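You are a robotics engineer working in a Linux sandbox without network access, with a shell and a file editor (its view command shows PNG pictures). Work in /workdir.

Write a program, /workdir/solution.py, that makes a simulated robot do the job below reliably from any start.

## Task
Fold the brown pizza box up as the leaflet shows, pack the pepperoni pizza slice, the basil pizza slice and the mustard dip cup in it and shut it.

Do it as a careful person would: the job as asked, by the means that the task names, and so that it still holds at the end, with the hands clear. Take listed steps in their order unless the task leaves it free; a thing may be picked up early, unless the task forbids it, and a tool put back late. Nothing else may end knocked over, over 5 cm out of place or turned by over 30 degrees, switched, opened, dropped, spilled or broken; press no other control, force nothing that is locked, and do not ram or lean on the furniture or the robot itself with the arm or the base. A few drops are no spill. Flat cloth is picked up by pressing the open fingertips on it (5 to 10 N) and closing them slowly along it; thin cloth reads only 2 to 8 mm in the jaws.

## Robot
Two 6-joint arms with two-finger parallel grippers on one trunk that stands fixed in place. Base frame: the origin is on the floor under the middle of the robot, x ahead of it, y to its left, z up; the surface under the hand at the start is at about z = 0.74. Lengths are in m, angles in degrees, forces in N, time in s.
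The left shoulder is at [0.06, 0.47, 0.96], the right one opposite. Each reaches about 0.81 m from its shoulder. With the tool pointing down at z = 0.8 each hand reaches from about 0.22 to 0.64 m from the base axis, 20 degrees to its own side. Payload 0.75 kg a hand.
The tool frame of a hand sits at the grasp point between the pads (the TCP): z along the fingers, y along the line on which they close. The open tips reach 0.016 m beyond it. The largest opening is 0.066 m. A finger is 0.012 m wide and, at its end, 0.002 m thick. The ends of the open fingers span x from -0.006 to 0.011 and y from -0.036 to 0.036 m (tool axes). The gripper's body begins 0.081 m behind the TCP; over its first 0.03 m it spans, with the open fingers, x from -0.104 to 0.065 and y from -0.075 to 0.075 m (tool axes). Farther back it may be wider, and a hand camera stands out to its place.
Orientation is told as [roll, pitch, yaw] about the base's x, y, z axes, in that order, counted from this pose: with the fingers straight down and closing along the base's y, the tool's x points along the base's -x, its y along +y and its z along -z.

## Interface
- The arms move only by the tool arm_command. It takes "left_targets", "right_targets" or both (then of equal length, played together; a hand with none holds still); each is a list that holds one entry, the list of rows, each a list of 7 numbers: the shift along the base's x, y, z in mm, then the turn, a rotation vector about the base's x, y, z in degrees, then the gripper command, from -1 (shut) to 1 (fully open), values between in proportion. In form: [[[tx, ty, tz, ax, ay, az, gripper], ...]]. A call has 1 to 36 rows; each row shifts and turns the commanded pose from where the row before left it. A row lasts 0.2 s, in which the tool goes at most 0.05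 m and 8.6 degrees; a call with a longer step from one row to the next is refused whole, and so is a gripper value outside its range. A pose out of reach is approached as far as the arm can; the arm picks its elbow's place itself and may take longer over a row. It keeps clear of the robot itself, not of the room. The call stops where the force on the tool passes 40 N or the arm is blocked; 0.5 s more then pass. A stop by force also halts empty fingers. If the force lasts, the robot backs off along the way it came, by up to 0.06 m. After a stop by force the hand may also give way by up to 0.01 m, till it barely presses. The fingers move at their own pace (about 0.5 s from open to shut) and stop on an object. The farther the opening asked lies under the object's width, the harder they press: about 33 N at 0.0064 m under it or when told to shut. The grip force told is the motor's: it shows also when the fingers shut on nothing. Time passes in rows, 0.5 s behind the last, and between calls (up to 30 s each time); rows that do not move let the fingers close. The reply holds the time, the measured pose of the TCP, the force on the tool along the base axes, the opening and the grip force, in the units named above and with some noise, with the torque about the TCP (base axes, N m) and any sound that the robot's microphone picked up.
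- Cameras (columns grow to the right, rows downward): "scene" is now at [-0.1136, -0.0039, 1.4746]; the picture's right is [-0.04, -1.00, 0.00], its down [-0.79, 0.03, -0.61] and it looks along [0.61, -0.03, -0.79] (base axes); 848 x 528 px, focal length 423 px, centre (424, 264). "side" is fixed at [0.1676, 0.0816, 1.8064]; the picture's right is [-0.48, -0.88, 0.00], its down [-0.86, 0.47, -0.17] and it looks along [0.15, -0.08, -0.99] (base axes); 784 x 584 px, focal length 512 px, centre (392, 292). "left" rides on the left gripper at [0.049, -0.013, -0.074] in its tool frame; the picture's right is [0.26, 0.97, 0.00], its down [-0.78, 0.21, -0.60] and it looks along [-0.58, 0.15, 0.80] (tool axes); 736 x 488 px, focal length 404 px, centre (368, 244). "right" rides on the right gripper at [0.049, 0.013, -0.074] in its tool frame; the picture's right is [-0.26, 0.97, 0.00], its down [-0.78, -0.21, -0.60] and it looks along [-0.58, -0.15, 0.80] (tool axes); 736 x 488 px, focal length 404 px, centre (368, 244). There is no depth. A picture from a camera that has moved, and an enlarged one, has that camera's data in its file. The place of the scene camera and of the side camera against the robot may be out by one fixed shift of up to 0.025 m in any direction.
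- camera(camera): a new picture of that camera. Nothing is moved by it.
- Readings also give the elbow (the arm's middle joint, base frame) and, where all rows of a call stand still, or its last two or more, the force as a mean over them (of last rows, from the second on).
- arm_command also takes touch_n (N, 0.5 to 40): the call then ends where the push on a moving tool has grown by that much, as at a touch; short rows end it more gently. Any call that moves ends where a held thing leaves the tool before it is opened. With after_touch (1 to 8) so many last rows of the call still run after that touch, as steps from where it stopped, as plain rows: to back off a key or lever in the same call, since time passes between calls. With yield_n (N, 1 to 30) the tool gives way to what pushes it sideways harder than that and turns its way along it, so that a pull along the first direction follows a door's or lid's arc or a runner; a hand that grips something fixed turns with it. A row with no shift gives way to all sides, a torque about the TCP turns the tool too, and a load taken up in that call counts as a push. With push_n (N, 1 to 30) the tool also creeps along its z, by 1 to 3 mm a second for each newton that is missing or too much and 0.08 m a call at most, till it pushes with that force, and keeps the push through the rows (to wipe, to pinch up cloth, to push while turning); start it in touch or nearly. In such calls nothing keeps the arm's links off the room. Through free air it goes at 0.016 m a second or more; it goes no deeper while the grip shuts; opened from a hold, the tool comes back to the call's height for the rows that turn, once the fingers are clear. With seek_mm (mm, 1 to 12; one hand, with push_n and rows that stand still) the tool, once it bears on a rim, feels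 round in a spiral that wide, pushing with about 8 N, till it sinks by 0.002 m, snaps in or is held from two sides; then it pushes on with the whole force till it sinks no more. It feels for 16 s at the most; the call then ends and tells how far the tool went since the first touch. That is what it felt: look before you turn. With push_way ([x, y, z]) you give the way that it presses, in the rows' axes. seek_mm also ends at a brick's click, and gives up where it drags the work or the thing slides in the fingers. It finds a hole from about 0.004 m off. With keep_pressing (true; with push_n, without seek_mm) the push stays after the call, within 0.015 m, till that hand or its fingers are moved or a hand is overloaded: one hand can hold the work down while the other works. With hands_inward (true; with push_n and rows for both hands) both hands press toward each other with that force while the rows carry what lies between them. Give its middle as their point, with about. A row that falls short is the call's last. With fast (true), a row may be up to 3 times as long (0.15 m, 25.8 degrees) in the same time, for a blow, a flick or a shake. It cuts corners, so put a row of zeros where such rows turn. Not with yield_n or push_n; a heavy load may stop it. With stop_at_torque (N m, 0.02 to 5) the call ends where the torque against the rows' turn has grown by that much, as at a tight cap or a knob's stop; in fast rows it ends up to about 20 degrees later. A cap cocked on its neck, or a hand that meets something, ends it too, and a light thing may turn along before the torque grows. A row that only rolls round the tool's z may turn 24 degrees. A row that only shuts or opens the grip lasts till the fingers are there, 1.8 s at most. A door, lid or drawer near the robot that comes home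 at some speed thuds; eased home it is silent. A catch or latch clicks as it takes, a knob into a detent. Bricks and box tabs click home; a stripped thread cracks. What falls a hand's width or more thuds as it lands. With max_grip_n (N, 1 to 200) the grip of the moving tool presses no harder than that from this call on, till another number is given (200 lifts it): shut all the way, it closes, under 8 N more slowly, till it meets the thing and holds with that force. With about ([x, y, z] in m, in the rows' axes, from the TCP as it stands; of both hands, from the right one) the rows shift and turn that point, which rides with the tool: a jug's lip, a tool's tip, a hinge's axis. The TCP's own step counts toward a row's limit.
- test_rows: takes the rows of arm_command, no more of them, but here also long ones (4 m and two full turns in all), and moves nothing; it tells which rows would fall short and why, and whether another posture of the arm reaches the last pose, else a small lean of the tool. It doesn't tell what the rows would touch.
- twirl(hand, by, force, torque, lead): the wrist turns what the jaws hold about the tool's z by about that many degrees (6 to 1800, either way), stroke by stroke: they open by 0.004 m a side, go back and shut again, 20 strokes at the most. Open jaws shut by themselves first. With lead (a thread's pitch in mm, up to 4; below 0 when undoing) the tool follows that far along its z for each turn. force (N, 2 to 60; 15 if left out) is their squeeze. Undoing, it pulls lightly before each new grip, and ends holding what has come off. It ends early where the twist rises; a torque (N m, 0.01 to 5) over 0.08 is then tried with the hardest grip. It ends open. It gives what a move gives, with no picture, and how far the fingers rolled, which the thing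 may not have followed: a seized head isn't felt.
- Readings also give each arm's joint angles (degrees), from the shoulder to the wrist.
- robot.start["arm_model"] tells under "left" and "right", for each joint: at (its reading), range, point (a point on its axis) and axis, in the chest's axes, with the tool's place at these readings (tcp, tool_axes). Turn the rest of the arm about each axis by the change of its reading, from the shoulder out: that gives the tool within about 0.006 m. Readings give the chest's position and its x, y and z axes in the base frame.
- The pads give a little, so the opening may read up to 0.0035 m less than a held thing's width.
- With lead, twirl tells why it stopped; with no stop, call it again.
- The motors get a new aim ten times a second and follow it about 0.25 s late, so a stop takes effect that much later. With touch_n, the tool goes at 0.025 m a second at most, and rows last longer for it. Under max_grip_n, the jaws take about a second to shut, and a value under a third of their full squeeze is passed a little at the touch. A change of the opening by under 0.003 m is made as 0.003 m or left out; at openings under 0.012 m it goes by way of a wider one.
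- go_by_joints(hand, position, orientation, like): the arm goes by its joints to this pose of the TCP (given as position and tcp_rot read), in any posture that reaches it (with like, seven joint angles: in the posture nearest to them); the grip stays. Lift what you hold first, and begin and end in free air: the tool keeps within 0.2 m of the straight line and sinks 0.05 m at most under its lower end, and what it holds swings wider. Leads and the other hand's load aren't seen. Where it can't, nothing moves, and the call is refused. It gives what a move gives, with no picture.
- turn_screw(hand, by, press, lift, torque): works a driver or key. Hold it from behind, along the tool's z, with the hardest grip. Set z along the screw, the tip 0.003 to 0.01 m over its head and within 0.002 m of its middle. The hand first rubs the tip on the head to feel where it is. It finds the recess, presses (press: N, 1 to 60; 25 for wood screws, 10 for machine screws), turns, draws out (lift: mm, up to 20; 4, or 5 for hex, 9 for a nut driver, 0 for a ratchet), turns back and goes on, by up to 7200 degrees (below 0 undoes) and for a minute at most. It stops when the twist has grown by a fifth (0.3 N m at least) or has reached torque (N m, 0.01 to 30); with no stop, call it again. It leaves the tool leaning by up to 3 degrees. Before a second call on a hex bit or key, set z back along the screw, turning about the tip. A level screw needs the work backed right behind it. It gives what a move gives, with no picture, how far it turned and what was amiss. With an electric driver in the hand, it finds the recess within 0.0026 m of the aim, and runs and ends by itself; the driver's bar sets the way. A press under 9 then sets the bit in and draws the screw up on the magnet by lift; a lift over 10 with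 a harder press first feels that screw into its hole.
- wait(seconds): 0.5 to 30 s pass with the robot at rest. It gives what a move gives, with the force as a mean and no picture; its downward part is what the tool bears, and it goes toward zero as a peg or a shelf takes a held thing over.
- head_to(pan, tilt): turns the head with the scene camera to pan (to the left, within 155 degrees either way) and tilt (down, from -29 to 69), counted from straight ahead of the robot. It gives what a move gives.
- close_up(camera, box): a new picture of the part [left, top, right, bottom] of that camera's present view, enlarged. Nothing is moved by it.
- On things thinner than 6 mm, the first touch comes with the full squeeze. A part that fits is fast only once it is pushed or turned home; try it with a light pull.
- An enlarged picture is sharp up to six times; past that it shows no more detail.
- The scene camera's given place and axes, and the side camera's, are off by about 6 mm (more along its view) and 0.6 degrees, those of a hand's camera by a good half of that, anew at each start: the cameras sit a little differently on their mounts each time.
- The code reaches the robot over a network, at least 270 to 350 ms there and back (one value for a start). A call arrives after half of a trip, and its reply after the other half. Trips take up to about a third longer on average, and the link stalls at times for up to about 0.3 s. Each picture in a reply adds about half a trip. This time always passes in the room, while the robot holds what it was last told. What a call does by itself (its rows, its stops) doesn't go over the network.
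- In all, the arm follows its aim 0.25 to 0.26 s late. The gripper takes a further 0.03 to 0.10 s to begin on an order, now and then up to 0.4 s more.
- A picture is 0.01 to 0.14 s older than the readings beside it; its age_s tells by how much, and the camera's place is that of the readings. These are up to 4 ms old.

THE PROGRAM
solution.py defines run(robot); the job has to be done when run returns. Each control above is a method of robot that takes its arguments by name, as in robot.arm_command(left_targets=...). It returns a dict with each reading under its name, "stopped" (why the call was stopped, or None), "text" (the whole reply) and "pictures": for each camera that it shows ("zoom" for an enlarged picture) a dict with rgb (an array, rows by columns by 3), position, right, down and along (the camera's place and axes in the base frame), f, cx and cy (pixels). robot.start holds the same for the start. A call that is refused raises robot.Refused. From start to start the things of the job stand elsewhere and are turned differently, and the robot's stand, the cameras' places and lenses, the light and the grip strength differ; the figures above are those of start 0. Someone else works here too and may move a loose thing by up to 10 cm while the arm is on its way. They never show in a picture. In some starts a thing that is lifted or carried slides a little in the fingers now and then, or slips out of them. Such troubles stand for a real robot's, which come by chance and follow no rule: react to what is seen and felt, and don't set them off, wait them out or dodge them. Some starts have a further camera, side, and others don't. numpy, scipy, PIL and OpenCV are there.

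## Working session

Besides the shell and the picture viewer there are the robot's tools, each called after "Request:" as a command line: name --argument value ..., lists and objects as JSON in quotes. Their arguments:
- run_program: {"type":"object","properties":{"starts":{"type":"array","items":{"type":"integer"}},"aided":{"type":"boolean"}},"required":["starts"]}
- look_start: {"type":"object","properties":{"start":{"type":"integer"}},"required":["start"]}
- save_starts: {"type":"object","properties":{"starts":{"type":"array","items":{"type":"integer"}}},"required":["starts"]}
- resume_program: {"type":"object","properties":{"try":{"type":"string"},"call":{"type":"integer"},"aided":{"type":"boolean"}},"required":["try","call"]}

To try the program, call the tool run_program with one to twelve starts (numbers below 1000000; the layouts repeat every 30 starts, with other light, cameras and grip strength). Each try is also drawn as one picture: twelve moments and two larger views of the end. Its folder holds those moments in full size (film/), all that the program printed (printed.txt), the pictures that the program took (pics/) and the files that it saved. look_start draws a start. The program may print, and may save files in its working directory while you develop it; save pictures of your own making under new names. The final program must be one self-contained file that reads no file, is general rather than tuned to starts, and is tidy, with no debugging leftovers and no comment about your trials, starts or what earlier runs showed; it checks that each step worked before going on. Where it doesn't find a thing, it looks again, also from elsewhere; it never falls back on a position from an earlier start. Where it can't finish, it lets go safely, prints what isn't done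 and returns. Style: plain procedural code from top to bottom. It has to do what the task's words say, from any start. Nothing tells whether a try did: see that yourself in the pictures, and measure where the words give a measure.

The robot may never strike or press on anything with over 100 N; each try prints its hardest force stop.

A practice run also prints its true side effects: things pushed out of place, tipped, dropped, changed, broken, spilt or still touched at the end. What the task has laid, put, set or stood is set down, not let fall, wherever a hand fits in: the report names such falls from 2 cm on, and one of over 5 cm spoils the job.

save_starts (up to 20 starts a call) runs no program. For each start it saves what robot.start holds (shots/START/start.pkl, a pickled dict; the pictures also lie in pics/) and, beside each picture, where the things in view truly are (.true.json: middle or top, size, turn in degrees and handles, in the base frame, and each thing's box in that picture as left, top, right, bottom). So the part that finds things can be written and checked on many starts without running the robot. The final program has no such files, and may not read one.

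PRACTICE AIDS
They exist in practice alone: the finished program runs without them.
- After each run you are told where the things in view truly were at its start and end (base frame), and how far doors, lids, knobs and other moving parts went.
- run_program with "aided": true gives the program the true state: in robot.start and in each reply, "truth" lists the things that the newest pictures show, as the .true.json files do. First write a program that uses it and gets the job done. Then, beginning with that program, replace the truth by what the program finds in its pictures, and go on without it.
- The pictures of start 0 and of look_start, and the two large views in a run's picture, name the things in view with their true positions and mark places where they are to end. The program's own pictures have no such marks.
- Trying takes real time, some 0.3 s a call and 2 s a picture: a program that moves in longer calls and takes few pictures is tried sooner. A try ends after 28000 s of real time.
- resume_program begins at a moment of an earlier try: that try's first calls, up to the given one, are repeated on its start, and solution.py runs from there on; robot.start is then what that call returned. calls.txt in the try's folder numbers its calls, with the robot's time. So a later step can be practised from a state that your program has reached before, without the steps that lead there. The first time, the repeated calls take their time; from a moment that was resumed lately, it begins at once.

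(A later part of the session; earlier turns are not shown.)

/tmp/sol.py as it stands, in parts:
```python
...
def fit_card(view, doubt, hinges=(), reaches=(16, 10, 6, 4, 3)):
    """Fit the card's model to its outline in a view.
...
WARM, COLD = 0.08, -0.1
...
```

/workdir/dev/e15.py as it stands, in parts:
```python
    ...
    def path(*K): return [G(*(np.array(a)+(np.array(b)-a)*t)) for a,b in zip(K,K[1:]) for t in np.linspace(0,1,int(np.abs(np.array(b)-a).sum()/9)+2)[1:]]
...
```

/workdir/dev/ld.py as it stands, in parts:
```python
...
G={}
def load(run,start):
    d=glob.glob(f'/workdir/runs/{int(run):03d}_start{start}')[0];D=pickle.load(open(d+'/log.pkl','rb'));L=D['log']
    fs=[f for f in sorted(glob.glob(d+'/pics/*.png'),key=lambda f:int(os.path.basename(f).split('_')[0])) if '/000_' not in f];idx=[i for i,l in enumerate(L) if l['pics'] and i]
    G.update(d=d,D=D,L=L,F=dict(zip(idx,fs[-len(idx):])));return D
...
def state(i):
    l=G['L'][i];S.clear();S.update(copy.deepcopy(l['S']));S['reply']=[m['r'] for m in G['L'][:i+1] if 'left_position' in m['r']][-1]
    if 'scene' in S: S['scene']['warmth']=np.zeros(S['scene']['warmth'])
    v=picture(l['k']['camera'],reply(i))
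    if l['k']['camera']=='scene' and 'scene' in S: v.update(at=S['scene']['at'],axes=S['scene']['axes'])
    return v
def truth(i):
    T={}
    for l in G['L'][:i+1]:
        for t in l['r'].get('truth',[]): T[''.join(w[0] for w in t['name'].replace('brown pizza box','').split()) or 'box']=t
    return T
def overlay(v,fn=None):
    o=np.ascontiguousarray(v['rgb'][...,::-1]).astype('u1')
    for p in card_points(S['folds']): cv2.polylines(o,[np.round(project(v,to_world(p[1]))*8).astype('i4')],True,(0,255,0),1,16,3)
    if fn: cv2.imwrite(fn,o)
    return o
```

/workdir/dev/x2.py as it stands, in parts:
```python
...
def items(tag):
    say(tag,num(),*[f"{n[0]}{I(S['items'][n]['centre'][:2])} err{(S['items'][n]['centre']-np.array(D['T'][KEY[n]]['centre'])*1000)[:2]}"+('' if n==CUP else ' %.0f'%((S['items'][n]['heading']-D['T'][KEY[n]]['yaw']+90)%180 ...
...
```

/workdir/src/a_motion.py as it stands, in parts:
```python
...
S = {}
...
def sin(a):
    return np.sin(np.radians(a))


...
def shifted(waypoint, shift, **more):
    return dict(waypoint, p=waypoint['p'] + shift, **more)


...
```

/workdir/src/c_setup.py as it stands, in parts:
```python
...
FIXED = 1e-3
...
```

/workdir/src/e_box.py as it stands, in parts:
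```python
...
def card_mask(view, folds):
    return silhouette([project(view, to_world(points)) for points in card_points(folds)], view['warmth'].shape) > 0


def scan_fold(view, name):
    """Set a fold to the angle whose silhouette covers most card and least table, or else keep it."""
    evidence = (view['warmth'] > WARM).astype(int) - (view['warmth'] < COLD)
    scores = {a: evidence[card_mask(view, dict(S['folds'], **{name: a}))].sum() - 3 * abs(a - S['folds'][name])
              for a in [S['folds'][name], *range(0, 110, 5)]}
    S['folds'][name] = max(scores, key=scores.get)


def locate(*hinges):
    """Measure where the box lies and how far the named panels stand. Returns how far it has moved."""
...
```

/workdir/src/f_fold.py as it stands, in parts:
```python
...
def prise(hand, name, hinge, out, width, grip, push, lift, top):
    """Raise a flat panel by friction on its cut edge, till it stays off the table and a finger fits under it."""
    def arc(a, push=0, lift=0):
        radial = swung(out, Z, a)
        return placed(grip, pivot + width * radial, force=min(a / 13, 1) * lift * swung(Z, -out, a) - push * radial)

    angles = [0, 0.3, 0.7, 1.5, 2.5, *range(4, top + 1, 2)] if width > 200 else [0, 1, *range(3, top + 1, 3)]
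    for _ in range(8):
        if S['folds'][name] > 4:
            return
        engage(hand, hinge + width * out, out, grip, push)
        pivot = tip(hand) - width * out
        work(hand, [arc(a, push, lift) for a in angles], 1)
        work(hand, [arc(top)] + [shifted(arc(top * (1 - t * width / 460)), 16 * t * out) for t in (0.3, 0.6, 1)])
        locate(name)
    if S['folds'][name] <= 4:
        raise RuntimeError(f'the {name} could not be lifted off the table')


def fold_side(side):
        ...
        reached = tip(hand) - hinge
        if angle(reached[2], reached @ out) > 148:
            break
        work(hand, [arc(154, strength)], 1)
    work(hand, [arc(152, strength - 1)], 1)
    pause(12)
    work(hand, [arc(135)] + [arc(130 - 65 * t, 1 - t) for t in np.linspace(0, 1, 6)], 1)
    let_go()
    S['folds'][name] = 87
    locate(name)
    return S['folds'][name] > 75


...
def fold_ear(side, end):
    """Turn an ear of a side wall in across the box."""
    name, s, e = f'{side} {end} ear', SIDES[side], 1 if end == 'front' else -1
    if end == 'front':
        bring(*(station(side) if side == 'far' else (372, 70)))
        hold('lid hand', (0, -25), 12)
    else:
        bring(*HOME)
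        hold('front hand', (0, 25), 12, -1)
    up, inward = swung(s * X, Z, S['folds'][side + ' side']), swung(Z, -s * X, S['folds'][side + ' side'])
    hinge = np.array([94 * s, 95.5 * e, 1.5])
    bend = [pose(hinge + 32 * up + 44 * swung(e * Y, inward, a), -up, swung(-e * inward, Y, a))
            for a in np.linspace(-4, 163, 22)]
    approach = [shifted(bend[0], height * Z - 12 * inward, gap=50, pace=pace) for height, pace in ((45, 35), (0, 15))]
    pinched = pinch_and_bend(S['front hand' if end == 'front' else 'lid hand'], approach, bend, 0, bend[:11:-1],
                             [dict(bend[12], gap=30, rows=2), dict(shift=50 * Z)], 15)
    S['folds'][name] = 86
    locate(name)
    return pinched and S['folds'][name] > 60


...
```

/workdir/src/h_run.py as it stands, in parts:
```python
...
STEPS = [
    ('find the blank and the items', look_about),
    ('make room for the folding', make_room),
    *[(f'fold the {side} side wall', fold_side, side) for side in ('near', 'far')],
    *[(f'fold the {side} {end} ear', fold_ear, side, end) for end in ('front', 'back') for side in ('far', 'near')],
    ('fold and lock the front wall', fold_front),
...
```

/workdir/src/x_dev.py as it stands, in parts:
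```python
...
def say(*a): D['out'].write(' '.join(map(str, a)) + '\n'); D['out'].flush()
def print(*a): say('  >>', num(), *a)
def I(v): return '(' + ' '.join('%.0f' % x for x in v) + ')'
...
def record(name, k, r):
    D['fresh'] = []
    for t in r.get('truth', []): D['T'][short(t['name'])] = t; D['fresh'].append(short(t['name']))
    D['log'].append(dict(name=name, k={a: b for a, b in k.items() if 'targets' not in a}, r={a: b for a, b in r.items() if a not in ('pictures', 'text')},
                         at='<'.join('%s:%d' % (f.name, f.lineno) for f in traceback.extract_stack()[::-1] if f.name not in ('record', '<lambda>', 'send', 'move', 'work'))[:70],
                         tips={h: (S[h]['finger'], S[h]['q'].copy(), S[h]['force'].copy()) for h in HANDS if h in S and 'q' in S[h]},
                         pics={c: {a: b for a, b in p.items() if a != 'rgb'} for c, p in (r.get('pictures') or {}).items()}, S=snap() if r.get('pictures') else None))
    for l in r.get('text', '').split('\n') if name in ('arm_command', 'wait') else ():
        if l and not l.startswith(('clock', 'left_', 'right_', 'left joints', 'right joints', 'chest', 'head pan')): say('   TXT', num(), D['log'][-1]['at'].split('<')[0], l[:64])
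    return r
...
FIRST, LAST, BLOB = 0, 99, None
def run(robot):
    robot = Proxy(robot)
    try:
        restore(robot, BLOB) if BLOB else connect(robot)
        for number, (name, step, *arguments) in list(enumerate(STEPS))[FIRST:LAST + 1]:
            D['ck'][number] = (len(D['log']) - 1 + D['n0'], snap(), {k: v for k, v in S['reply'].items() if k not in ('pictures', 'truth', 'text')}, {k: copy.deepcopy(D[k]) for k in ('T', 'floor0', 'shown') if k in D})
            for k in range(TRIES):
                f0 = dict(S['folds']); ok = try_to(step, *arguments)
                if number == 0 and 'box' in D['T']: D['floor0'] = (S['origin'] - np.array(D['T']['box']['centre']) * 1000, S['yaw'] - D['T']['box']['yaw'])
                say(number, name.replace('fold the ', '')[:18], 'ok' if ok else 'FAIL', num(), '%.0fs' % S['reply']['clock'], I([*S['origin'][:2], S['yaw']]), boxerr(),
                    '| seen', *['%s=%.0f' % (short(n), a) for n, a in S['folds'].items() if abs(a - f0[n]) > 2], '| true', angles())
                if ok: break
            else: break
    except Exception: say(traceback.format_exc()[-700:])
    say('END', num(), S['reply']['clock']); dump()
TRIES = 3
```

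```bash
cd /workdir; ./o | cut -c1-170
```

```text
== 055_start0
0 find the blank and ok #38 56s (387 64 -4) err(0 0) 0.0 | seen | true 
1 make room for the  ok #93 160s (400 43 -1) err(0 1) 0.2 | seen | true 
2 near side wall ok #117 227s (403 42 -2) err(-0 0) 0.7 | seen ns=112 | true rbe=-19 rs=85 rfe=-19
3 far side wall ok #150 316s (350 99 3) err(0 1) 0.1 | seen fs=89 | true lbe=-26 lfe=-26 ls=88
4 far front ear ok #162 351s (350 98 3) err(-0 0) 0.2 | seen ffe=84 | true lfe=84
   TXT #177 pinch_and_bend:1049 stops so far: 1, the hardest at 42 N
   TXT #177 pinch_and_bend:1049 stopped in row 11 (left hand): the force on the tool passed its 
  >> #177 Starting this step again: the arm was stopped: stopped in row 11 (left hand): the force on the tool passed its limit at 42 N (the readings are from after the st
   TXT #178 let_go:906 stops so far: 1, the hardest at 42 N
   TXT #179 let_go:906 stops so far: 1, the hardest at 42 N
5 near front ear FAIL #179 402s (372 72 0) err(-32 16) 6.8 | seen | true rfe=4
   TXT #181 press:879 stops so far: 1, the hardest at 42 N
   TXT #183 press:882 stops so far: 1, the hardest at 42 N
   TXT #184 drag:954 stops so far: 1, the hardest at 42 N
   TXT #185 drag:956 stops so far: 1, the hardest at 42 N
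   TXT #186 let_go:906 stops so far: 1, the hardest at 42 N
   TXT #188 press:879 stops so far: 1, the hardest at 42 N
   TXT #190 press:882 stops so far: 1, the hardest at 42 N
   TXT #192 pinch_and_bend:1047 stops so far: 1, the hardest at 42 N
   TXT #193 pinch_and_bend:1048 stops so far: 1, the hardest at 42 N
   TXT #194 pinch_and_bend:1049 stops so far: 2, the hardest at 42 N
   TXT #194 pinch_and_bend:1049 stopped in row 11 (left hand): the force on the tool passed its 
  >> #194 Starting this step again: the arm was stopped: stopped in row 11 (left hand): the force on the tool passed its limit at 40 N (the readings are from after the st
   TXT #195 let_go:906 stops so far: 2, the hardest at 42 N
   TXT #196 let_go:906 stops so far: 2, the hardest at 42 N
5 near front ear FAIL #196 452s (379 71 -1) err(-28 14) 6.4 | seen | true 
   TXT #198 press:879 stops so far: 2, the hardest at 42 N
   TXT #200 press:882 stops so far: 2, the hardest at 42 N
   TXT #201 drag:954 stops so far: 2, the hardest at 42 N
   TXT #202 drag:956 stops so far: 2, the hardest at 42 N
   TXT #203 let_go:906 stops so far: 2, the hardest at 42 N
   TXT #205 press:879 stops so far: 2, the hardest at 42 N
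   TXT #207 press:882 stops so far: 2, the hardest at 42 N
   TXT #209 pinch_and_bend:1047 stops so far: 2, the hardest at 42 N
   TXT #210 pinch_and_bend:1048 stops so far: 2, the hardest at 42 N
   TXT #211 pinch_and_bend:1049 stops so far: 3, the hardest at 42 N
   TXT #211 pinch_and_bend:1049 stopped in row 11 (left hand): the force on the tool passed its 
  >> #211 Starting this step again: the arm was stopped: stopped in row 11 (left hand): the force on the tool passed its limit at 41 N (the readings are from after the st
   TXT #212 let_go:906 stops so far: 3, the hardest at 42 N
   TXT #213 let_go:906 stops so far: 3, the hardest at 42 N
5 near front ear FAIL #213 503s (381 70 -1) err(-31 17) 6.0 | seen | true 
END #213 502.7
== 055_start1
0 find the blank and ok #38 57s (453 84 -14) err(0 0) 0.0 | seen | true 
1 make room for the  ok #81 141s (406 45 -3) err(-0 1) 0.4 | seen | true 
2 near side wall FAIL #112 231s (398 34 -1) err(-0 0) -0.3 | seen ns=61 | true rbe=-16 rfe=-16 rs=84
2 near side wall ok #129 288s (396 33 -1) err(-0 0) -0.3 | seen ns=115 | true rbe=-28 rfe=-28 rs=88
3 far side wall ok #198 456s (329 105 7) err(-0 -0) -0.0 | seen fs=90 | true lbe=-31 lfe=-31 ls=88
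4 far front ear ok #217 513s (341 96 2) err(0 1) 0.0 | seen ffe=85 | true lfe=86
   TXT #232 pinch_and_bend:1049 stops so far: 1, the hardest at 42 N
   TXT #232 pinch_and_bend:1049 stopped in row 11 (left hand): the force on the tool passed its 
  >> #232 Starting this step again: the arm was stopped: stopped in row 11 (left hand): the force on the tool passed its limit at 42 N (the readings are from after the st
   TXT #233 let_go:906 stops so far: 1, the hardest at 42 N
   TXT #234 let_go:906 stops so far: 1, the hardest at 42 N
5 near front ear FAIL #234 565s (372 73 -0) err(-26 16) 5.9 | seen | true rfe=4
   TXT #236 press:879 stops so far: 1, the hardest at 42 N
   TXT #238 press:882 stops so far: 1, the hardest at 42 N
   TXT #239 drag:954 stops so far: 1, the hardest at 42 N
   TXT #240 drag:956 stops so far: 1, the hardest at 42 N
   TXT #241 let_go:906 stops so far: 1, the hardest at 42 N
   TXT #243 press:879 stops so far: 1, the hardest at 42 N
   TXT #245 press:882 stops so far: 1, the hardest at 42 N
   TXT #247 pinch_and_bend:1047 stops so far: 1, the hardest at 42 N
   TXT #248 pinch_and_bend:1048 stops so far: 1, the hardest at 42 N
   TXT #249 pinch_and_bend:1049 stops so far: 2, the hardest at 42 N
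   TXT #249 pinch_and_bend:1049 stopped in row 12 (left hand): the force on the tool passed its 
  >> #249 Starting this step again: the arm was stopped: stopped in row 12 (left hand): the force on the tool passed its limit at 41 N (the readings are from after the st
   TXT #250 let_go:906 stops so far: 2, the hardest at 42 N
   TXT #251 let_go:906 stops so far: 2, the hardest at 42 N
5 near front ear FAIL #251 618s (381 70 -2) err(-25 19) 9.0 | seen | true 
   TXT #253 press:879 stops so far: 2, the hardest at 42 N
   TXT #255 press:882 stops so far: 2, the hardest at 42 N
   TXT #256 drag:954 stops so far: 2, the hardest at 42 N
   TXT #257 drag:956 stops so far: 2, the hardest at 42 N
   TXT #258 let_go:906 stops so far: 2, the hardest at 42 N
   TXT #260 press:879 stops so far: 2, the hardest at 42 N
   TXT #262 press:882 stops so far: 2, the hardest at 42 N
   TXT #264 pinch_and_bend:1047 stops so far: 2, the hardest at 42 N
   TXT #265 pinch_and_bend:1048 stops so far: 2, the hardest at 42 N
   TXT #266 pinch_and_bend:1049 stops so far: 3, the hardest at 42 N
   TXT #266 pinch_and_bend:1049 stopped in row 12 (left hand): the force on the tool passed its 
  >> #266 Starting this step again: the arm was stopped: stopped in row 12 (left hand): the force on the tool passed its limit at 42 N (the readings are from after the st
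   TXT #267 let_go:906 stops so far: 3, the hardest at 42 N
   TXT #268 let_go:906 stops so far: 3, the hardest at 42 N
5 near front ear FAIL #268 671s (382 73 -2) err(-29 19) 8.0 | seen | true 
END #268 670.7
== 055_start11
0 find the blank and ok #38 60s (447 213 -19) err(0 0) 0.0 | seen | true 
1 make room for the  ok #101 190s (430 44 -1) err(-2 1) 0.2 | seen | true 
2 near side wall ok #131 270s (430 42 -2) err(-2 1) -0.1 | seen ns=110 | true rbe=-25 rs=86 rfe=-25
3 far side wall ok #176 392s (342 103 2) err(-2 2) -0.5 | seen fs=89 | true lbe=-28 lfe=-28 ls=87
4 far front ear ok #188 428s (342 102 2) err(-2 1) -0.5 | seen ffe=86 | true lfe=86
   TXT #203 pinch_and_bend:1049 stops so far: 1, the hardest at 43 N
   TXT #203 pinch_and_bend:1049 stopped in row 11 (left hand): the force on the tool passed its 
  >> #203 Starting this step again: the arm was stopped: stopped in row 11 (left hand): the force on the tool passed its limit at 43 N (the readings are from after the st
   TXT #204 let_go:906 stops so far: 1, the hardest at 43 N
   TXT #205 let_go:906 stops so far: 1, the hardest at 43 N
5 near front ear FAIL #205 480s (371 72 0) err(-30 16) 4.9 | seen | true rfe=3
   TXT #207 press:879 stops so far: 1, the hardest at 43 N
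   TXT #209 press:882 stops so far: 1, the hardest at 43 N
   TXT #210 drag:954 stops so far: 1, the hardest at 43 N
   TXT #211 drag:956 stops so far: 1, the hardest at 43 N
   TXT #212 let_go:906 stops so far: 1, the hardest at 43 N
   TXT #214 press:879 stops so far: 1, the hardest at 43 N
   TXT #216 press:882 stops so far: 1, the hardest at 43 N
   TXT #218 pinch_and_bend:1047 stops so far: 1, the hardest at 43 N
   TXT #219 pinch_and_bend:1048 stops so far: 1, the hardest at 43 N
   TXT #220 pinch_and_bend:1049 stops so far: 2, the hardest at 43 N
   TXT #220 pinch_and_bend:1049 stopped in row 11 (left hand): the force on the tool passed its 
  >> #220 Starting this step again: the arm was stopped: stopped in row 11 (left hand): the force on the tool passed its limit at 40 N (the readings are from after the st
   TXT #221 let_go:906 stops so far: 2, the hardest at 43 N
   TXT #222 let_go:906 stops so far: 2, the hardest at 43 N
5 near front ear FAIL #222 531s (380 69 -1) err(-30 19) 5.0 | seen | true 
   TXT #224 press:879 stops so far: 2, the hardest at 43 N
   TXT #226 press:882 stops so far: 2, the hardest at 43 N
   TXT #227 drag:954 stops so far: 2, the hardest at 43 N
   TXT #228 drag:956 stops so far: 2, the hardest at 43 N
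   TXT #229 let_go:906 stops so far: 2, the hardest at 43 N
   TXT #231 press:879 stops so far: 2, the hardest at 43 N
   TXT #233 press:882 stops so far: 2, the hardest at 43 N
   TXT #235 pinch_and_bend:1047 stops so far: 2, the hardest at 43 N
   TXT #236 pinch_and_bend:1048 stops so far: 2, the hardest at 43 N
   TXT #237 pinch_and_bend:1049 stops so far: 3, the hardest at 43 N
   TXT #237 pinch_and_bend:1049 stopped in row 12 (left hand): the force on the tool passed its 
  >> #237 Starting this step again: the arm was stopped: stopped in row 12 (left hand): the force on the tool passed its limit at 40 N (the readings are from after the st
   TXT #238 let_go:906 stops so far: 3, the hardest at 43 N
   TXT #239 let_go:906 stops so far: 3, the hardest at 43 N
5 near front ear FAIL #239 583s (384 70 -2) err(-30 18) 6.9 | seen | true 
END #239 583.0
== 055_start18
0 find the blank and ok #38 56s (430 41 -18) err(0 0) 0.0 | seen | true 
1 make room for the  ok #125 229s (432 42 -2) err(-0 0) -0.2 | seen | true 
2 near side wall ok #161 317s (438 42 -3) err(-1 0) -0.3 | seen ns=112 | true rbe=-22 rfe=-22 rs=86
3 far side wall ok #207 437s (340 106 3) err(-1 -2) 0.3 | seen fs=90 | true lbe=-27 lfe=-27 ls=89
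4 far front ear ok #219 472s (339 105 4) err(-2 -1) 0.4 | seen ffe=85 | true lfe=85
   TXT #234 pinch_and_bend:1049 stops so far: 1, the hardest at 41 N
   TXT #234 pinch_and_bend:1049 stopped in row 11 (left hand): the force on the tool passed its 
  >> #234 Starting this step again: the arm was stopped: stopped in row 11 (left hand): the force on the tool passed its limit at 41 N (the readings are from after the st
   TXT #235 let_go:906 stops so far: 1, the hardest at 41 N
   TXT #236 let_go:906 stops so far: 1, the hardest at 41 N
5 near front ear FAIL #236 523s (371 72 1) err(-34 17) 6.4 | seen | true rfe=3
   TXT #238 press:879 stops so far: 1, the hardest at 41 N
   TXT #240 press:882 stops so far: 1, the hardest at 41 N
   TXT #241 drag:954 stops so far: 1, the hardest at 41 N
   TXT #242 drag:956 stops so far: 1, the hardest at 41 N
   TXT #243 let_go:906 stops so far: 1, the hardest at 41 N
   TXT #245 press:879 stops so far: 1, the hardest at 41 N
   TXT #247 press:882 stops so far: 1, the hardest at 41 N
   TXT #249 pinch_and_bend:1047 stops so far: 1, the hardest at 41 N
   TXT #250 pinch_and_bend:1048 stops so far: 1, the hardest at 41 N
   TXT #251 pinch_and_bend:1049 stops so far: 2, the hardest at 42 N
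   TXT #251 pinch_and_bend:1049 stopped in row 14 (left hand): the force on the tool passed its 
  >> #251 Starting this step again: the arm was stopped: stopped in row 14 (left hand): the force on the tool passed its limit at 42 N (the readings are from after the st
   TXT #252 let_go:906 stops so far: 2, the hardest at 42 N
   TXT #253 let_go:906 stops so far: 2, the hardest at 42 N
5 near front ear FAIL #253 574s (381 71 -1) err(2 24) 22.5 | seen | true rfe=17 lbe=-24 ls=77
   TXT #257 press:879 stops so far: 2, the hardest at 42 N
   TXT #259 press:882 stops so far: 2, the hardest at 42 N
   TXT #260 drag:954 stops so far: 2, the hardest at 42 N
   TXT #261 drag:956 stops so far: 2, the hardest at 42 N
   TXT #262 let_go:906 stops so far: 2, the hardest at 42 N
   TXT #264 press:879 stops so far: 2, the hardest at 42 N
   TXT #266 press:882 stops so far: 2, the hardest at 42 N
   TXT #267 drag:954 stops so far: 2, the hardest at 42 N
   TXT #268 drag:956 stops so far: 2, the hardest at 42 N
   TXT #269 let_go:906 stops so far: 2, the hardest at 42 N
   TXT #271 press:879 stops so far: 2, the hardest at 42 N
   TXT #273 press:882 stops so far: 2, the hardest at 42 N
   TXT #274 drag:954 stops so far: 2, the hardest at 42 N
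   TXT #275 drag:956 stops so far: 2, the hardest at 42 N
   TXT #276 let_go:906 stops so far: 2, the hardest at 42 N
   TXT #278 press:879 stops so far: 2, the hardest at 42 N
   TXT #280 press:882 stops so far: 2, the hardest at 42 N
   TXT #281 drag:954 stops so far: 2, the hardest at 42 N
   TXT #282 drag:956 stops so far: 2, the hardest at 42 N
   TXT #283 let_go:906 stops so far: 2, the hardest at 42 N
   TXT #285 press:879 stops so far: 2, the hardest at 42 N
   TXT #287 press:882 stops so far: 2, the hardest at 42 N
   TXT #288 drag:954 stops so far: 2, the hardest at 42 N
   TXT #289 drag:956 stops so far: 2, the hardest at 42 N
   TXT #290 let_go:906 stops so far: 2, the hardest at 42 N
   TXT #292 press:879 stops so far: 2, the hardest at 42 N
   TXT #294 press:882 stops so far: 2, the hardest at 42 N
   TXT #295 drag:954 stops so far: 2, the hardest at 42 N
   TXT #296 drag:956 stops so far: 2, the hardest at 42 N
   TXT #297 let_go:906 stops so far: 2, the hardest at 42 N
   TXT #299 press:879 stops so far: 2, the hardest at 42 N
   TXT #301 press:882 stops so far: 2, the hardest at 42 N
   TXT #302 drag:954 stops so far: 2, the hardest at 42 N
   TXT #303 drag:956 stops so far: 2, the hardest at 42 N
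   TXT #304 let_go:906 stops so far: 2, the hardest at 42 N
  >> #304 Starting this step again: the box could not be moved into place.
   TXT #305 let_go:906 stops so far: 2, the hardest at 42 N
5 near front ear FAIL #305 715s (372 70 -23) err(-1 0) -0.2 | seen | true 
END #305 714.6
== 055_start3
0 find the blank and ok #38 55s (444 -94 28) err(0 0) 0.0 | seen | true 
1 make room for the  ok #131 250s (431 -42 1) err(0 -1) 0.0 | seen | true 
2 near side wall ok #161 329s (435 -41 1) err(0 -1) 0.3 | seen ns=113 | true lbe=-21 ls=85 lfe=-21
3 far side wall ok #207 450s (340 -102 -2) err(1 -0) -0.1 | seen fs=92 | true rbe=-32 rfe=-32 rs=90
4 far front ear ok #219 484s (340 -102 -2) err(1 0) -0.1 | seen ffe=88 | true rfe=86
   TXT #234 pinch_and_bend:1049 stops so far: 1, the hardest at 41 N
   TXT #234 pinch_and_bend:1049 stopped in row 11 (right hand): the force on the tool passed its
  >> #234 Starting this step again: the arm was stopped: stopped in row 11 (right hand): the force on the tool passed its limit at 41 N (the readings are from after the s
   TXT #235 let_go:906 stops so far: 1, the hardest at 41 N
   TXT #236 let_go:906 stops so far: 1, the hardest at 41 N
5 near front ear FAIL #236 535s (369 -71 -0) err(-26 -18) -8.1 | seen | true lfe=3
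   TXT #238 press:879 stops so far: 1, the hardest at 41 N
   TXT #240 press:882 stops so far: 1, the hardest at 41 N
   TXT #241 drag:954 stops so far: 1, the hardest at 41 N
   TXT #242 drag:956 stops so far: 1, the hardest at 41 N
   TXT #243 let_go:906 stops so far: 1, the hardest at 41 N
   TXT #245 press:879 stops so far: 1, the hardest at 41 N
   TXT #247 press:882 stops so far: 1, the hardest at 41 N
   TXT #249 pinch_and_bend:1047 stops so far: 1, the hardest at 41 N
   TXT #250 pinch_and_bend:1048 stops so far: 1, the hardest at 41 N
   TXT #251 pinch_and_bend:1049 stops so far: 2, the hardest at 43 N
   TXT #251 pinch_and_bend:1049 stopped in row 12 (right hand): the force on the tool passed its
  >> #251 Starting this step again: the arm was stopped: stopped in row 12 (right hand): the force on the tool passed its limit at 43 N (the readings are from after the s
   TXT #252 let_go:906 stops so far: 2, the hardest at 43 N
   TXT #253 let_go:906 stops so far: 2, the hardest at 43 N
5 near front ear FAIL #253 586s (379 -70 2) err(-26 -19) -8.1 | seen | true 
   TXT #255 press:879 stops so far: 2, the hardest at 43 N
   TXT #257 press:882 stops so far: 2, the hardest at 43 N
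   TXT #258 drag:954 stops so far: 2, the hardest at 43 N
   TXT #259 drag:956 stops so far: 2, the hardest at 43 N
   TXT #260 let_go:906 stops so far: 2, the hardest at 43 N
   TXT #262 press:879 stops so far: 2, the hardest at 43 N
   TXT #264 press:882 stops so far: 2, the hardest at 43 N
   TXT #266 pinch_and_bend:1047 stops so far: 2, the hardest at 43 N
   TXT #267 pinch_and_bend:1048 stops so far: 2, the hardest at 43 N
   TXT #268 pinch_and_bend:1049 stops so far: 3, the hardest at 43 N
   TXT #268 pinch_and_bend:1049 stopped in row 12 (right hand): the force on the tool passed its
  >> #268 Starting this step again: the arm was stopped: stopped in row 12 (right hand): the force on the tool passed its limit at 41 N (the readings are from after the s
   TXT #269 let_go:906 stops so far: 3, the hardest at 43 N
   TXT #270 let_go:906 stops so far: 3, the hardest at 43 N
5 near front ear FAIL #270 638s (382 -72 2) err(-25 -20) -9.5 | seen | true 
END #270 637.5
== 055_start7
0 find the blank and ok #38 57s (466 117 -13) err(0 0) 0.0 | seen | true 
1 make room for the  ok #113 213s (397 38 -1) err(1 0) -0.1 | seen | true 
2 near side wall FAIL #136 282s (398 37 -1) err(1 0) -0.4 | seen ns=61 | true rfe=-17 rs=84 rbe=-17
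2 near side wall ok #153 338s (397 36 -1) err(0 0) -0.4 | seen ns=96 | true rfe=-29 rs=88 rbe=-29
3 far side wall ok #198 461s (342 101 2) err(1 -0) -0.4 | seen fs=92 | true lfe=-33 ls=90 lbe=-33
4 far front ear ok #210 497s (342 100 2) err(0 -0) -0.2 | seen ffe=85 | true lfe=86
5 near front ear ok #229 555s (374 68 -0) err(1 1) 0.3 | seen nfe=86 | true rfe=86
6 far back ear ok #248 611s (376 17 -0) err(1 1) 0.2 | seen fbe=85 | true lbe=86
7 near back ear ok #260 648s (376 17 -0) err(1 -0) 0.2 | seen nbe=86 | true rbe=85
   TXT #296 fold_front:1115 heard: click, click
8 fold and lock the  ok #300 745s (375 18 -0) err(1 1) 0.2 | seen fw=90 wt=90 iw=90 | true rfe=90 iw=92 wt=87 fw=89 rs=90 lfe=90
9 raise the back wal ok #330 837s (376 17 -0) err(1 1) -0.4 | seen bw=41 l=20 | true l=19 bw=42
END #330 837.4
```

```bash
cd /workdir; sed -i "s/'chest', 'head pan'))/'chest', 'head pan', 'stops so far', 'stopped in'))/; s/def print(\*a): say('  >>', num(), \*a)/def print(*a): say('  >>', num(), D['log'][-1]['at'][:40], ' '.join(a).replace('Starting this step again: ', '').replace('the arm was stopped: stopped in ', '')[:90])/" src/x_dev.py
sed -i "s/return ''.join(w\[0\] for w in t\['name'\]/XX/" dev/ld.py
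cat > /tmp/p.py <<'E'
import sys;sys.path.insert(0,'/workdir/dev')
from ld import *
for n in(0,1,3,7,11,18):
    load(55,n);L=G['L'];o=[]
    for i in sorted(G['F']):
        if 'prise' in L[i]['at'] or 'locate' in L[i]['at'] and 'prise' in L[i-1]['at']:
            nxt=min([j for j in G['F'] if j>i] or [i]);T=truth(i);f=L[nxt]['S']['folds'];m=L[i]['S']['mirror']
            step=max(k for k,v in G['D']['ck'].items() if v[0]<=i);name={2:'near side',3:'far side',8:'front wall',9:'lid'}[step];key={2:'rs' if m>0 else 'ls',3:'ls' if m>0 else 'rs',8:'fw',9:'l'}[step]
            o.append('%s%.0f/%.0f'%(name[:2],f[name] if f[name]<50 else 99,T[key]['now']))
    print(n,*o)
for n in(0,1,3,7,11,18):
    load(55,n);i=max(j for j in G['F'] if j<=G['D']['ck'][3][0]);v=state(i);S['folds'].update({'near side':87,'near front ear':-22,'near back ear':-22})
    ev=(v['warmth']>WARM).astype(int)-(v['warmth']<COLD);sc=np.array([ev[card_mask(v,dict(S['folds'],**{'near side':a}))].sum() for a in range(40,121,10)])
    x,inf,c=fit_card(v,[10,10,FIXED,FIXED,FIXED,3,8,8,8],['near side','near front ear','near back ear']);T=truth(i)
    print(n,sc-sc.max(),x[[0,1,5,6,7,8]],c,[T[k]['now'] for k in(('rs','rfe') if S['mirror']>0 else ('ls','lfe'))])
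overlay(v,'/tmp/m.png')
E
python3 /tmp/p.py
```

```text
0 ne99/5 fa99/5
1 ne99/4 fa-0/0 fa-1/0 fa-0/0 fa-0/0 fa4/4 fa99/10
3 ne2/1 ne99/6 fa4/4 fa99/11
7 ne99/5 fa2/3 fa99/8 fr2/3 fr4/5 fr99/7 li0/-0 li12/5
11 ne4/4 ne99/7 fa4/4 fa99/9
18 ne1/0 ne4/4 ne99/8 fa4/4 fa99/8
0 [-11557  -6958  -2618  -1679   -983   -418      0    -11   -350] [ 1.8  -1.52 -0.41  3.02  1.49  2.28] 280 [85.0, -19.2]
1 [-9728 -5287 -1092  -191     0  -258  -552  -940 -1385] [-1.16 -0.92 -0.01  6.95 -7.34 -6.53] 282 [88.2, -27.7]
3 [-10187  -5524  -2028  -1062   -432     -1      0   -347   -768] [ 1.13  0.28  0.35  5.9  -1.39 -0.95] 277 [84.9, -21.2]
7 [-9118 -4434  -957  -105     0  -274  -579 -1010 -1490] [-1.34 -1.6   0.03  7.29 -8.36 -7.79] 277 [88.2, -28.6]
11 [-9517 -4845 -1142  -266     0  -261  -552  -946 -1342] [-0.42 -1.55 -0.2   4.39 -5.35 -4.7 ] 284 [85.7, -25.4]
18 [-10128  -5582  -1922   -939   -299      0   -223   -617  -1025] [ 0.12 -0.46 -0.28  6.48 -2.08 -1.53] 282 [86.2, -21.9]
```

View /tmp/m.png

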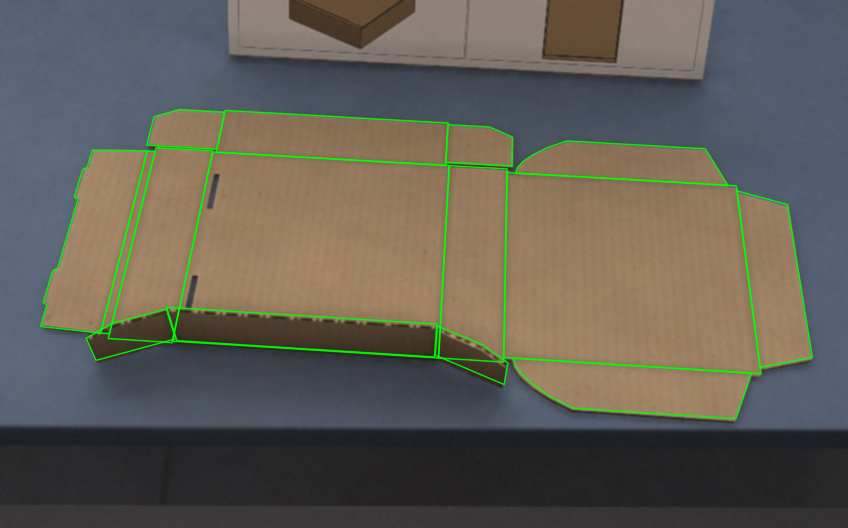

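```bash
cd /workdir; python3 - <<'E'
s=open('src/f_fold.py').read()
s=s.replace('''    S['folds'][name] = 87
    locate(name)
    return S['folds'][name] > 75
''','''    splayed = {f'{side} front ear': -25, f'{side} back ear': -25}
    S['folds'].update({name: 87, **splayed})
    locate(name, *splayed)
    S['folds'][name] = min(S['folds'][name], 88)
    return S['folds'][name] > 78
''')
s=s.replace("for _ in range(8):\n        if S['folds'][name] > 4","for _ in range(10):\n        if S['folds'][name] > 4")
s=s.replace('''    approach = [shifted(bend[0], height * Z - 12 * inward, gap=50, pace=pace) for height, pace in ((45, 35), (0, 15))]
''','''    splayed = 44 * sin(np.clip(S['folds'][name], -30, 0)) * inward
    approach = [shifted(bend[0], height * Z + splayed, gap=50, pace=pace) for height, pace in ((45, 35), (0, 15))]
''')
open('src/f_fold.py','w').write(s)
s=open('src/e_box.py').read()
s=s.replace("*range(0, 110, 5)]","*range(-30 * ('ear' in name), 110, 5)]")
open('src/e_box.py','w').write(s)
s=open('src/x_dev.py').read()
s=s.replace("list(enumerate(STEPS))[FIRST:LAST + 1]:","list(enumerate(STEPS))[FIRST:LAST + 2]:").replace("            for k in range(TRIES):","            if number > LAST: break\n            for k in range(TRIES):").replace("TRIES = 3","TRIES = 2")
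open('src/x_dev.py','w').write(s)
E
grep -n "def pinch_and_bend" -A4 src/f_fold.py; ./mk
```

```text
75:def pinch_and_bend(hand, approach, bend, seconds, back, retreat, force):
76-    """Pinch a small panel, bend it along the waypoints, hold it and ease it back. Tells whether it stayed pinched."""
77-    move({hand: [*approach, dict(bend[0], gap=approach[-1]['gap'], pace=15)]}, free=True)
78-    move({hand: dict(bend[0], gap=0, rows=3)}, max_grip_n=force)
79-    move({hand: bend[1:]}, spin=8.4)
```

Request:
run_program --starts '[0,3,11]' --aided true

```text
start 0: the program ran to its end; ended at 966 s after 397 calls; force stops 0; side effects: none; picture: runs/056_start0/film.png
truly, at the start (base frame, m): brown pizza box middle [0.387, 0.065, 0.741], turned 176.0 degrees; pepperoni pizza slice middle [0.351, 0.388, 0.75], turned -86.0 degrees; brown pizza box inside top [0.386, 0.063, 0.743], turned 176.0 degrees; basil pizza slice middle [0.444, 0.413, 0.75], turned 85.0 degrees; mustard dip cup middle [0.506, -0.392, 0.754], turned 157.0 degrees; brown pizza box right back ear middle [0.259, -0.049, 0.741], turned to 0.0 degrees (shut 90.0, open 0.0); brown pizza box back wall middle [0.377, -0.058, 0.741], turned to -0.0 degrees (shut 90.0, open 0.0); brown pizza box right lid wing middle [0.26, -0.171, 0.741], turned to 0.0 degrees (shut 90.0, open 0.0); brown pizza box right side middle [0.269, 0.074, 0.741], turned to 0.0 degrees (shut 90.0, open 0.0); brown pizza box lid middle [0.368, -0.176, 0.741], turned to 0.0 degrees (shut 90.0, open 0.0); brown pizza box left back ear middle [0.495, -0.067, 0.741], turned to 0.0 degrees (shut 90.0, open 0.0); brown pizza box inner wall middle [0.4, 0.242, 0.741], turned to 0.0 degrees (shut 90.0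, open 0.0); brown pizza box wall top middle [0.398, 0.215, 0.741], turned to -0.0 degrees (shut 90.0, open 0.0); brown pizza box front wall middle [0.396, 0.188, 0.741], turned to -0.0 degrees (shut 90.0, open 0.0); brown pizza box left lid wing middle [0.476, -0.188, 0.741], turned to 0.0 degrees (shut 90.0, open 0.0); brown pizza box lid flap middle [0.359, -0.289, 0.741], turned to 0.0 degrees (shut 90.0, open 0.0)
truly, at the end (base frame, m): brown pizza box middle [0.376, 0.019, 0.741], turned 180.0 degrees; pepperoni pizza slice middle [0.411, 0.044, 0.753], turned -90.0 degrees; brown pizza box inside top [0.376, 0.017, 0.743], turned 180.0 degrees; basil pizza slice middle [0.342, 0.043, 0.753], turned 89.0 degrees; mustard dip cup middle [0.379, -0.039, 0.757], turned 158.0 degrees; brown pizza box wall top middle [0.377, 0.115, 0.79], turned to 86.5 degrees (shut 90.0, open 0.0)
truly, parts that move: brown pizza box right back ear turns from 90 (shut) to 0 (open) degrees: 0 at the start, -38.9 to 162.2 on the way, 89.6 at the end; brown pizza box back wall turns from 90 (shut) to 0 (open) degrees: -0 at the start, -0 to 90.5 on the way, 89.9 at the end; brown pizza box right lid wing turns from 90 (shut) to 0 (open) degrees: 0 at the start, 0 to 146 on the way, 87.8 at the end; brown pizza box right side turns from 90 (shut) to 0 (open) degrees: 0 at the start, 0 to 149.9 on the way, 89.4 at the end; brown pizza box lid turns from 90 (shut) to 0 (open) degrees: 0 at the start, 0 to 92.4 on the way, 92.4 at the end; brown pizza box left back ear turns from 90 (shut) to 0 (open) degrees: 0 at the start, -62.4 to 162.3 on the way, 89.6 at the end; brown pizza box inner wall turns from 90 (shut) to 0 (open) degrees: 0 at the start, -1.2 to 101.1 on the way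, 92.7 at the end; brown pizza box wall top turns from 90 (shut) to 0 (open) degrees: -0 at the start, -0 to 96.4 on the way, 86.5 at the end

start 3: the program ran to its end; ended at 777 s after 323 calls; force stops 0; side effects: none; picture: runs/056_start3/film.png
truly, at the start (base frame, m): brown pizza box middle [0.444, -0.094, 0.741], turned 28.0 degrees; pepperoni pizza slice middle [0.454, 0.358, 0.75], turned 146.0 degrees; brown pizza box inside top [0.443, -0.093, 0.743], turned 28.0 degrees; basil pizza slice middle [0.664, 0.381, 0.75], turned 179.0 degrees; mustard dip cup middle [0.5, -0.41, 0.754], turned -117.0 degrees; brown pizza box right lid wing middle [0.426, 0.173, 0.741], turned to 0.0 degrees (shut 90.0, open 0.0); brown pizza box lid middle [0.331, 0.119, 0.741], turned to -0.0 degrees (shut 90.0, open 0.0); brown pizza box lid flap middle [0.278, 0.22, 0.741], turned to 0.0 degrees (shut 90.0, open 0.0); brown pizza box left back ear middle [0.282, -0.041, 0.741], turned to 0.0 degrees (shut 90.0, open 0.0); brown pizza box left side middle [0.339, -0.149, 0.741], turned to 0.0 degrees (shut 90.0, open 0.0); brown pizza box back wall middle [0.386, 0.015, 0.741], turned to -0.0 degrees (shut 90.0, open 0.0); brown pizza box right back ear middle [0.491, 0.069, 0.741], turned to 0.0 degrees (shut 90.0, open 0.0); brown pizza box left lid wing middle [0.234, 0.072, 0.741], turned to 0.0 degrees (shut 90.0, open 0.0); brown pizza box left front ear middle [0.398, -0.26, 0.741], turned to -0.0 degrees (shut 90.0, open 0.0); brown pizza box front wall middle [0.502, -0.203, 0.741], turned to -0.0 degrees (shut 90.0, open 0.0); brown pizza box wall top middle [0.514, -0.227, 0.741], turned to -0.0 degrees (shut 90.0, open 0.0)
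truly, at the end (base frame, m): brown pizza box middle [0.377, -0.009, 0.741], turned 0.0 degrees; pepperoni pizza slice middle [0.38, -0.48, 0.75], turned 146.0 degrees; brown pizza box inside top [0.377, -0.007, 0.743], turned 0.0 degrees; basil pizza slice middle [0.558, -0.518, 0.75], turned -180.0 degrees; mustard dip cup middle [0.5, -0.41, 0.754], turned -117.0 degrees; brown pizza box lid flap middle [0.378, 0.346, 0.742], turned to 0.1 degrees (shut 90.0, open 0.0); brown pizza box lid middle [0.377, 0.232, 0.741], turned to -0.0 degrees (shut 90.0, open 0.0); brown pizza box left lid wing middle [0.269, 0.236, 0.742], turned to 0.1 degrees (shut 90.0, open 0.0); brown pizza box right lid wing middle [0.486, 0.235, 0.742], turned to 0.1 degrees (shut 90.0, open 0.0); brown pizza box inner wall middle [0.376, -0.148, 0.783], turned to 58.4 degrees (shut 90.0, open 0.0); brown pizza box wall top middle [0.376, -0.156, 0.759], turned to 37.9 degrees (shut 90.0, open 0.0); brown pizza box front wall middle [0.376, -0.131, 0.749], turned to 17.8 degrees (shut 90.0, open 0.0)
truly, parts that move: brown pizza box right lid wing turns from 90 (shut) to 0 (open) degrees: 0 at the start, 0 to 0.1 on the way, 0.1 at the end; brown pizza box lid turns from 90 (shut) to 0 (open) degrees: -0 at the start, -0.1 to -0 on the way, -0 at the end; brown pizza box lid flap turns from 90 (shut) to 0 (open) degrees: 0 at the start, 0 to 0.1 on the way, 0.1 at the end; brown pizza box left back ear turns from 90 (shut) to 0 (open) degrees: 0 at the start, -37.6 to 161.5 on the way, 85.5 at the end; brown pizza box left side turns from 90 (shut) to 0 (open) degrees: 0 at the start, 0 to 149.2 on the way, 84.2 at the end; brown pizza box back wall turns from 90 (shut) to 0 (open)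 degrees: -0 at the start, -0 to 0.1 on the way, 0 at the end; brown pizza box right back ear turns from 90 (shut) to 0 (open) degrees: 0 at the start, -52 to 162.7 on the way, 84.8 at the end; brown pizza box left lid wing turns from 90 (shut) to 0 (open) degrees: 0 at the start, 0 to 0.1 on the way, 0.1 at the end

start 11: the program ran to its end; ended at 1036 s after 408 calls; force stops 0; side effects: none; picture: runs/056_start11/film.png
truly, at the start (base frame, m): brown pizza box middle [0.449, 0.218, 0.741], turned 161.0 degrees; pepperoni pizza slice middle [0.383, 0.497, 0.75], turned 116.0 degrees; brown pizza box inside top [0.449, 0.216, 0.743], turned 161.0 degrees; basil pizza slice middle [0.623, 0.433, 0.75], turned -111.0 degrees; mustard dip cup middle [0.355, -0.419, 0.754], turned 40.0 degrees; brown pizza box lid middle [0.371, -0.01, 0.741], turned to 0.0 degrees (shut 90.0, open 0.0); brown pizza box right lid wing middle [0.268, 0.022, 0.741], turned to 0.0 degrees (shut 90.0, open 0.0); brown pizza box lid flap middle [0.335, -0.118, 0.741], turned to 0.0 degrees (shut 90.0, open 0.0); brown pizza box back wall middle [0.409, 0.101, 0.741], turned to -0.0 degrees (shut 90.0, open 0.0); brown pizza box left lid wing middle [0.473, -0.048, 0.741], turned to 0.0 degrees (shut 90.0, open 0.0); brown pizza box right back ear middle [0.298, 0.14, 0.741], turned to 0.0 degrees (shut 90.0, open 0.0); brown pizza box left back ear middle [0.521, 0.064, 0.741], turned to 0.0 degrees (shut 90.0, open 0.0); brown pizza box right side middle [0.338, 0.256, 0.741], turned to 0.0 degrees (shut 90.0, open 0.0); brown pizza box right front ear middle [0.378, 0.374, 0.741], turned to -0.0 degrees (shut 90.0, open 0.0); brown pizza box front wall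 middle [0.489, 0.335, 0.741], turned to -0.0 degrees (shut 90.0, open 0.0); brown pizza box wall top middle [0.498, 0.361, 0.741], turned to -0.0 degrees (shut 90.0, open 0.0)
truly, at the end (base frame, m): brown pizza box middle [0.38, 0.023, 0.741], turned 180.0 degrees; pepperoni pizza slice middle [0.414, 0.05, 0.753], turned 90.0 degrees; brown pizza box inside top [0.38, 0.021, 0.743], turned 180.0 degrees; basil pizza slice middle [0.345, 0.049, 0.753], turned -90.0 degrees; mustard dip cup middle [0.382, -0.034, 0.757], turned 41.0 degrees; brown pizza box wall top middle [0.38, 0.119, 0.79], turned to 88.4 degrees (shut 90.0, open 0.0)
truly, parts that move: brown pizza box lid turns from 90 (shut) to 0 (open) degrees: 0 at the start, 0 to 92.6 on the way, 92.6 at the end; brown pizza box right lid wing turns from 90 (shut) to 0 (open) degrees: 0 at the start, 0 to 148.4 on the way, 88.4 at the end; brown pizza box lid flap turns from 90 (shut) to 0 (open) degrees: 0 at the start, -24.4 to 127 on the way, 87.5 at the end; brown pizza box back wall turns from 90 (shut) to 0 (open) degrees: -0 at the start, -0 to 90.5 on the way, 89.6 at the end; brown pizza box left lid wing turns from 90 (shut) to 0 (open) degrees: 0 at the start, 0 to 147 on the way, 87.9 at the end; brown pizza box right back ear turns from 90 (shut) to 0 (open) degrees: 0 at the start, -31.5 to 163.1 on the way, 89.5 at the end; brown pizza box left back ear turns from 90 (shut) to 0 (open) degrees: 0 at the start, -64.2 to 161.3 on the way, 89.6 at the end; brown pizza box right side turns from 90 (shut) to 0 (open) degrees: 0 at the start, 0 to 148 on the way, 89.4 at the end
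```

```bash
cd /workdir; ./o | cut -c1-170 | grep -v "^[0-7] .* ok "
```

```text
== 056_start0
  >> #58 scene_view:506<look_round:663<find_item: the pepperoni slice has moved.
   TXT #249 fold_front:1113 heard: click, click
8 fold and lock the  ok #256 594s (376 17 -1) err(0 0) 0.4 | seen fw=90 wt=90 iw=90 | true rs=89 iw=93 wt=86 fw=89 rfe=90 lfe=90 ls=90
9 raise the back wal ok #286 684s (377 18 -1) err(0 1) 0.9 | seen bw=41 l=19 | true bw=42 l=18
10 far wing of the li ok #300 726s (377 17 -0) err(0 0) 1.0 | seen bw=44 l=9 fw=88 | true l=14 llw=87 lf=-11
11 near wing of the l ok #314 771s (378 17 -0) err(-0 1) 0.2 | seen nw=92 | true rlw=87 lf=-14
12 flap of the lid ok #328 814s (377 17 -1) err(0 1) 0.9 | seen bw=31 l=18 f=75 | true bw=32 l=18 lf=74
13 pack the pepperoni ok #346 845s (377 17 -1) err(0 1) 0.9 | seen | true 
14 pack the basil sli ok #364 875s (377 17 -1) err(0 1) 0.9 | seen | true 
15 pack the dip cup ok #382 906s (377 17 -1) err(0 1) 0.9 | seen | true 
16 shut the box ok #397 965s (376 18 -0) err(0 1) 0.1 | seen bw=90 l=90 f=90 | true rbe=90 bw=90 l=92 lbe=90 lf=88
END #397 965.3
== 056_start11
   TXT #266 fold_front:1113 heard: click, click
8 fold and lock the  ok #273 666s (375 20 -1) err(-2 2) -0.4 | seen fw=90 wt=90 iw=90 | true rs=89 rfe=90 fw=89 wt=88 iw=91 lfe=90 ls=90
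9 raise the back wal ok #297 745s (376 20 -0) err(-2 2) -0.1 | seen bw=40 l=20 | true l=18 bw=41
10 far wing of the li ok #311 789s (375 18 -1) err(-2 1) -0.3 | seen bw=44 l=13 fw=87 | true lf=-11 llw=88
11 near wing of the l ok #325 835s (375 18 -0) err(-2 1) -0.0 | seen bw=41 nw=93 | true l=13 rlw=88 lf=-7
12 flap of the lid ok #339 879s (375 18 -1) err(-2 2) -0.5 | seen bw=31 l=18 f=74 | true l=17 lf=74 bw=32
13 pack the pepperoni ok #357 910s (375 18 -1) err(-2 2) -0.5 | seen | true 
14 pack the basil sli ok #375 942s (375 18 -1) err(-2 2) -0.5 | seen | true 
15 pack the dip cup ok #393 975s (375 18 -1) err(-2 2) -0.5 | seen | true 
16 shut the box ok #408 1035s (375 19 -1) err(-3 1) -0.4 | seen bw=90 l=89 f=90 | true l=93 lf=88 bw=90 rbe=90 lbe=90
END #408 1035.1
== 056_start3
8 fold and lock the  FAIL #301 715s (370 -20 -1) err(-0 -0) 0.5 | seen fw=45 wt=90 iw=90 | true fw=49 wt=33 iw=69
8 fold and lock the  FAIL #323 776s (377 -9 -0) err(0 -0) 0.0 | seen fw=16 | true fw=18 wt=38 iw=58 rfe=81
END #323 776.5
```

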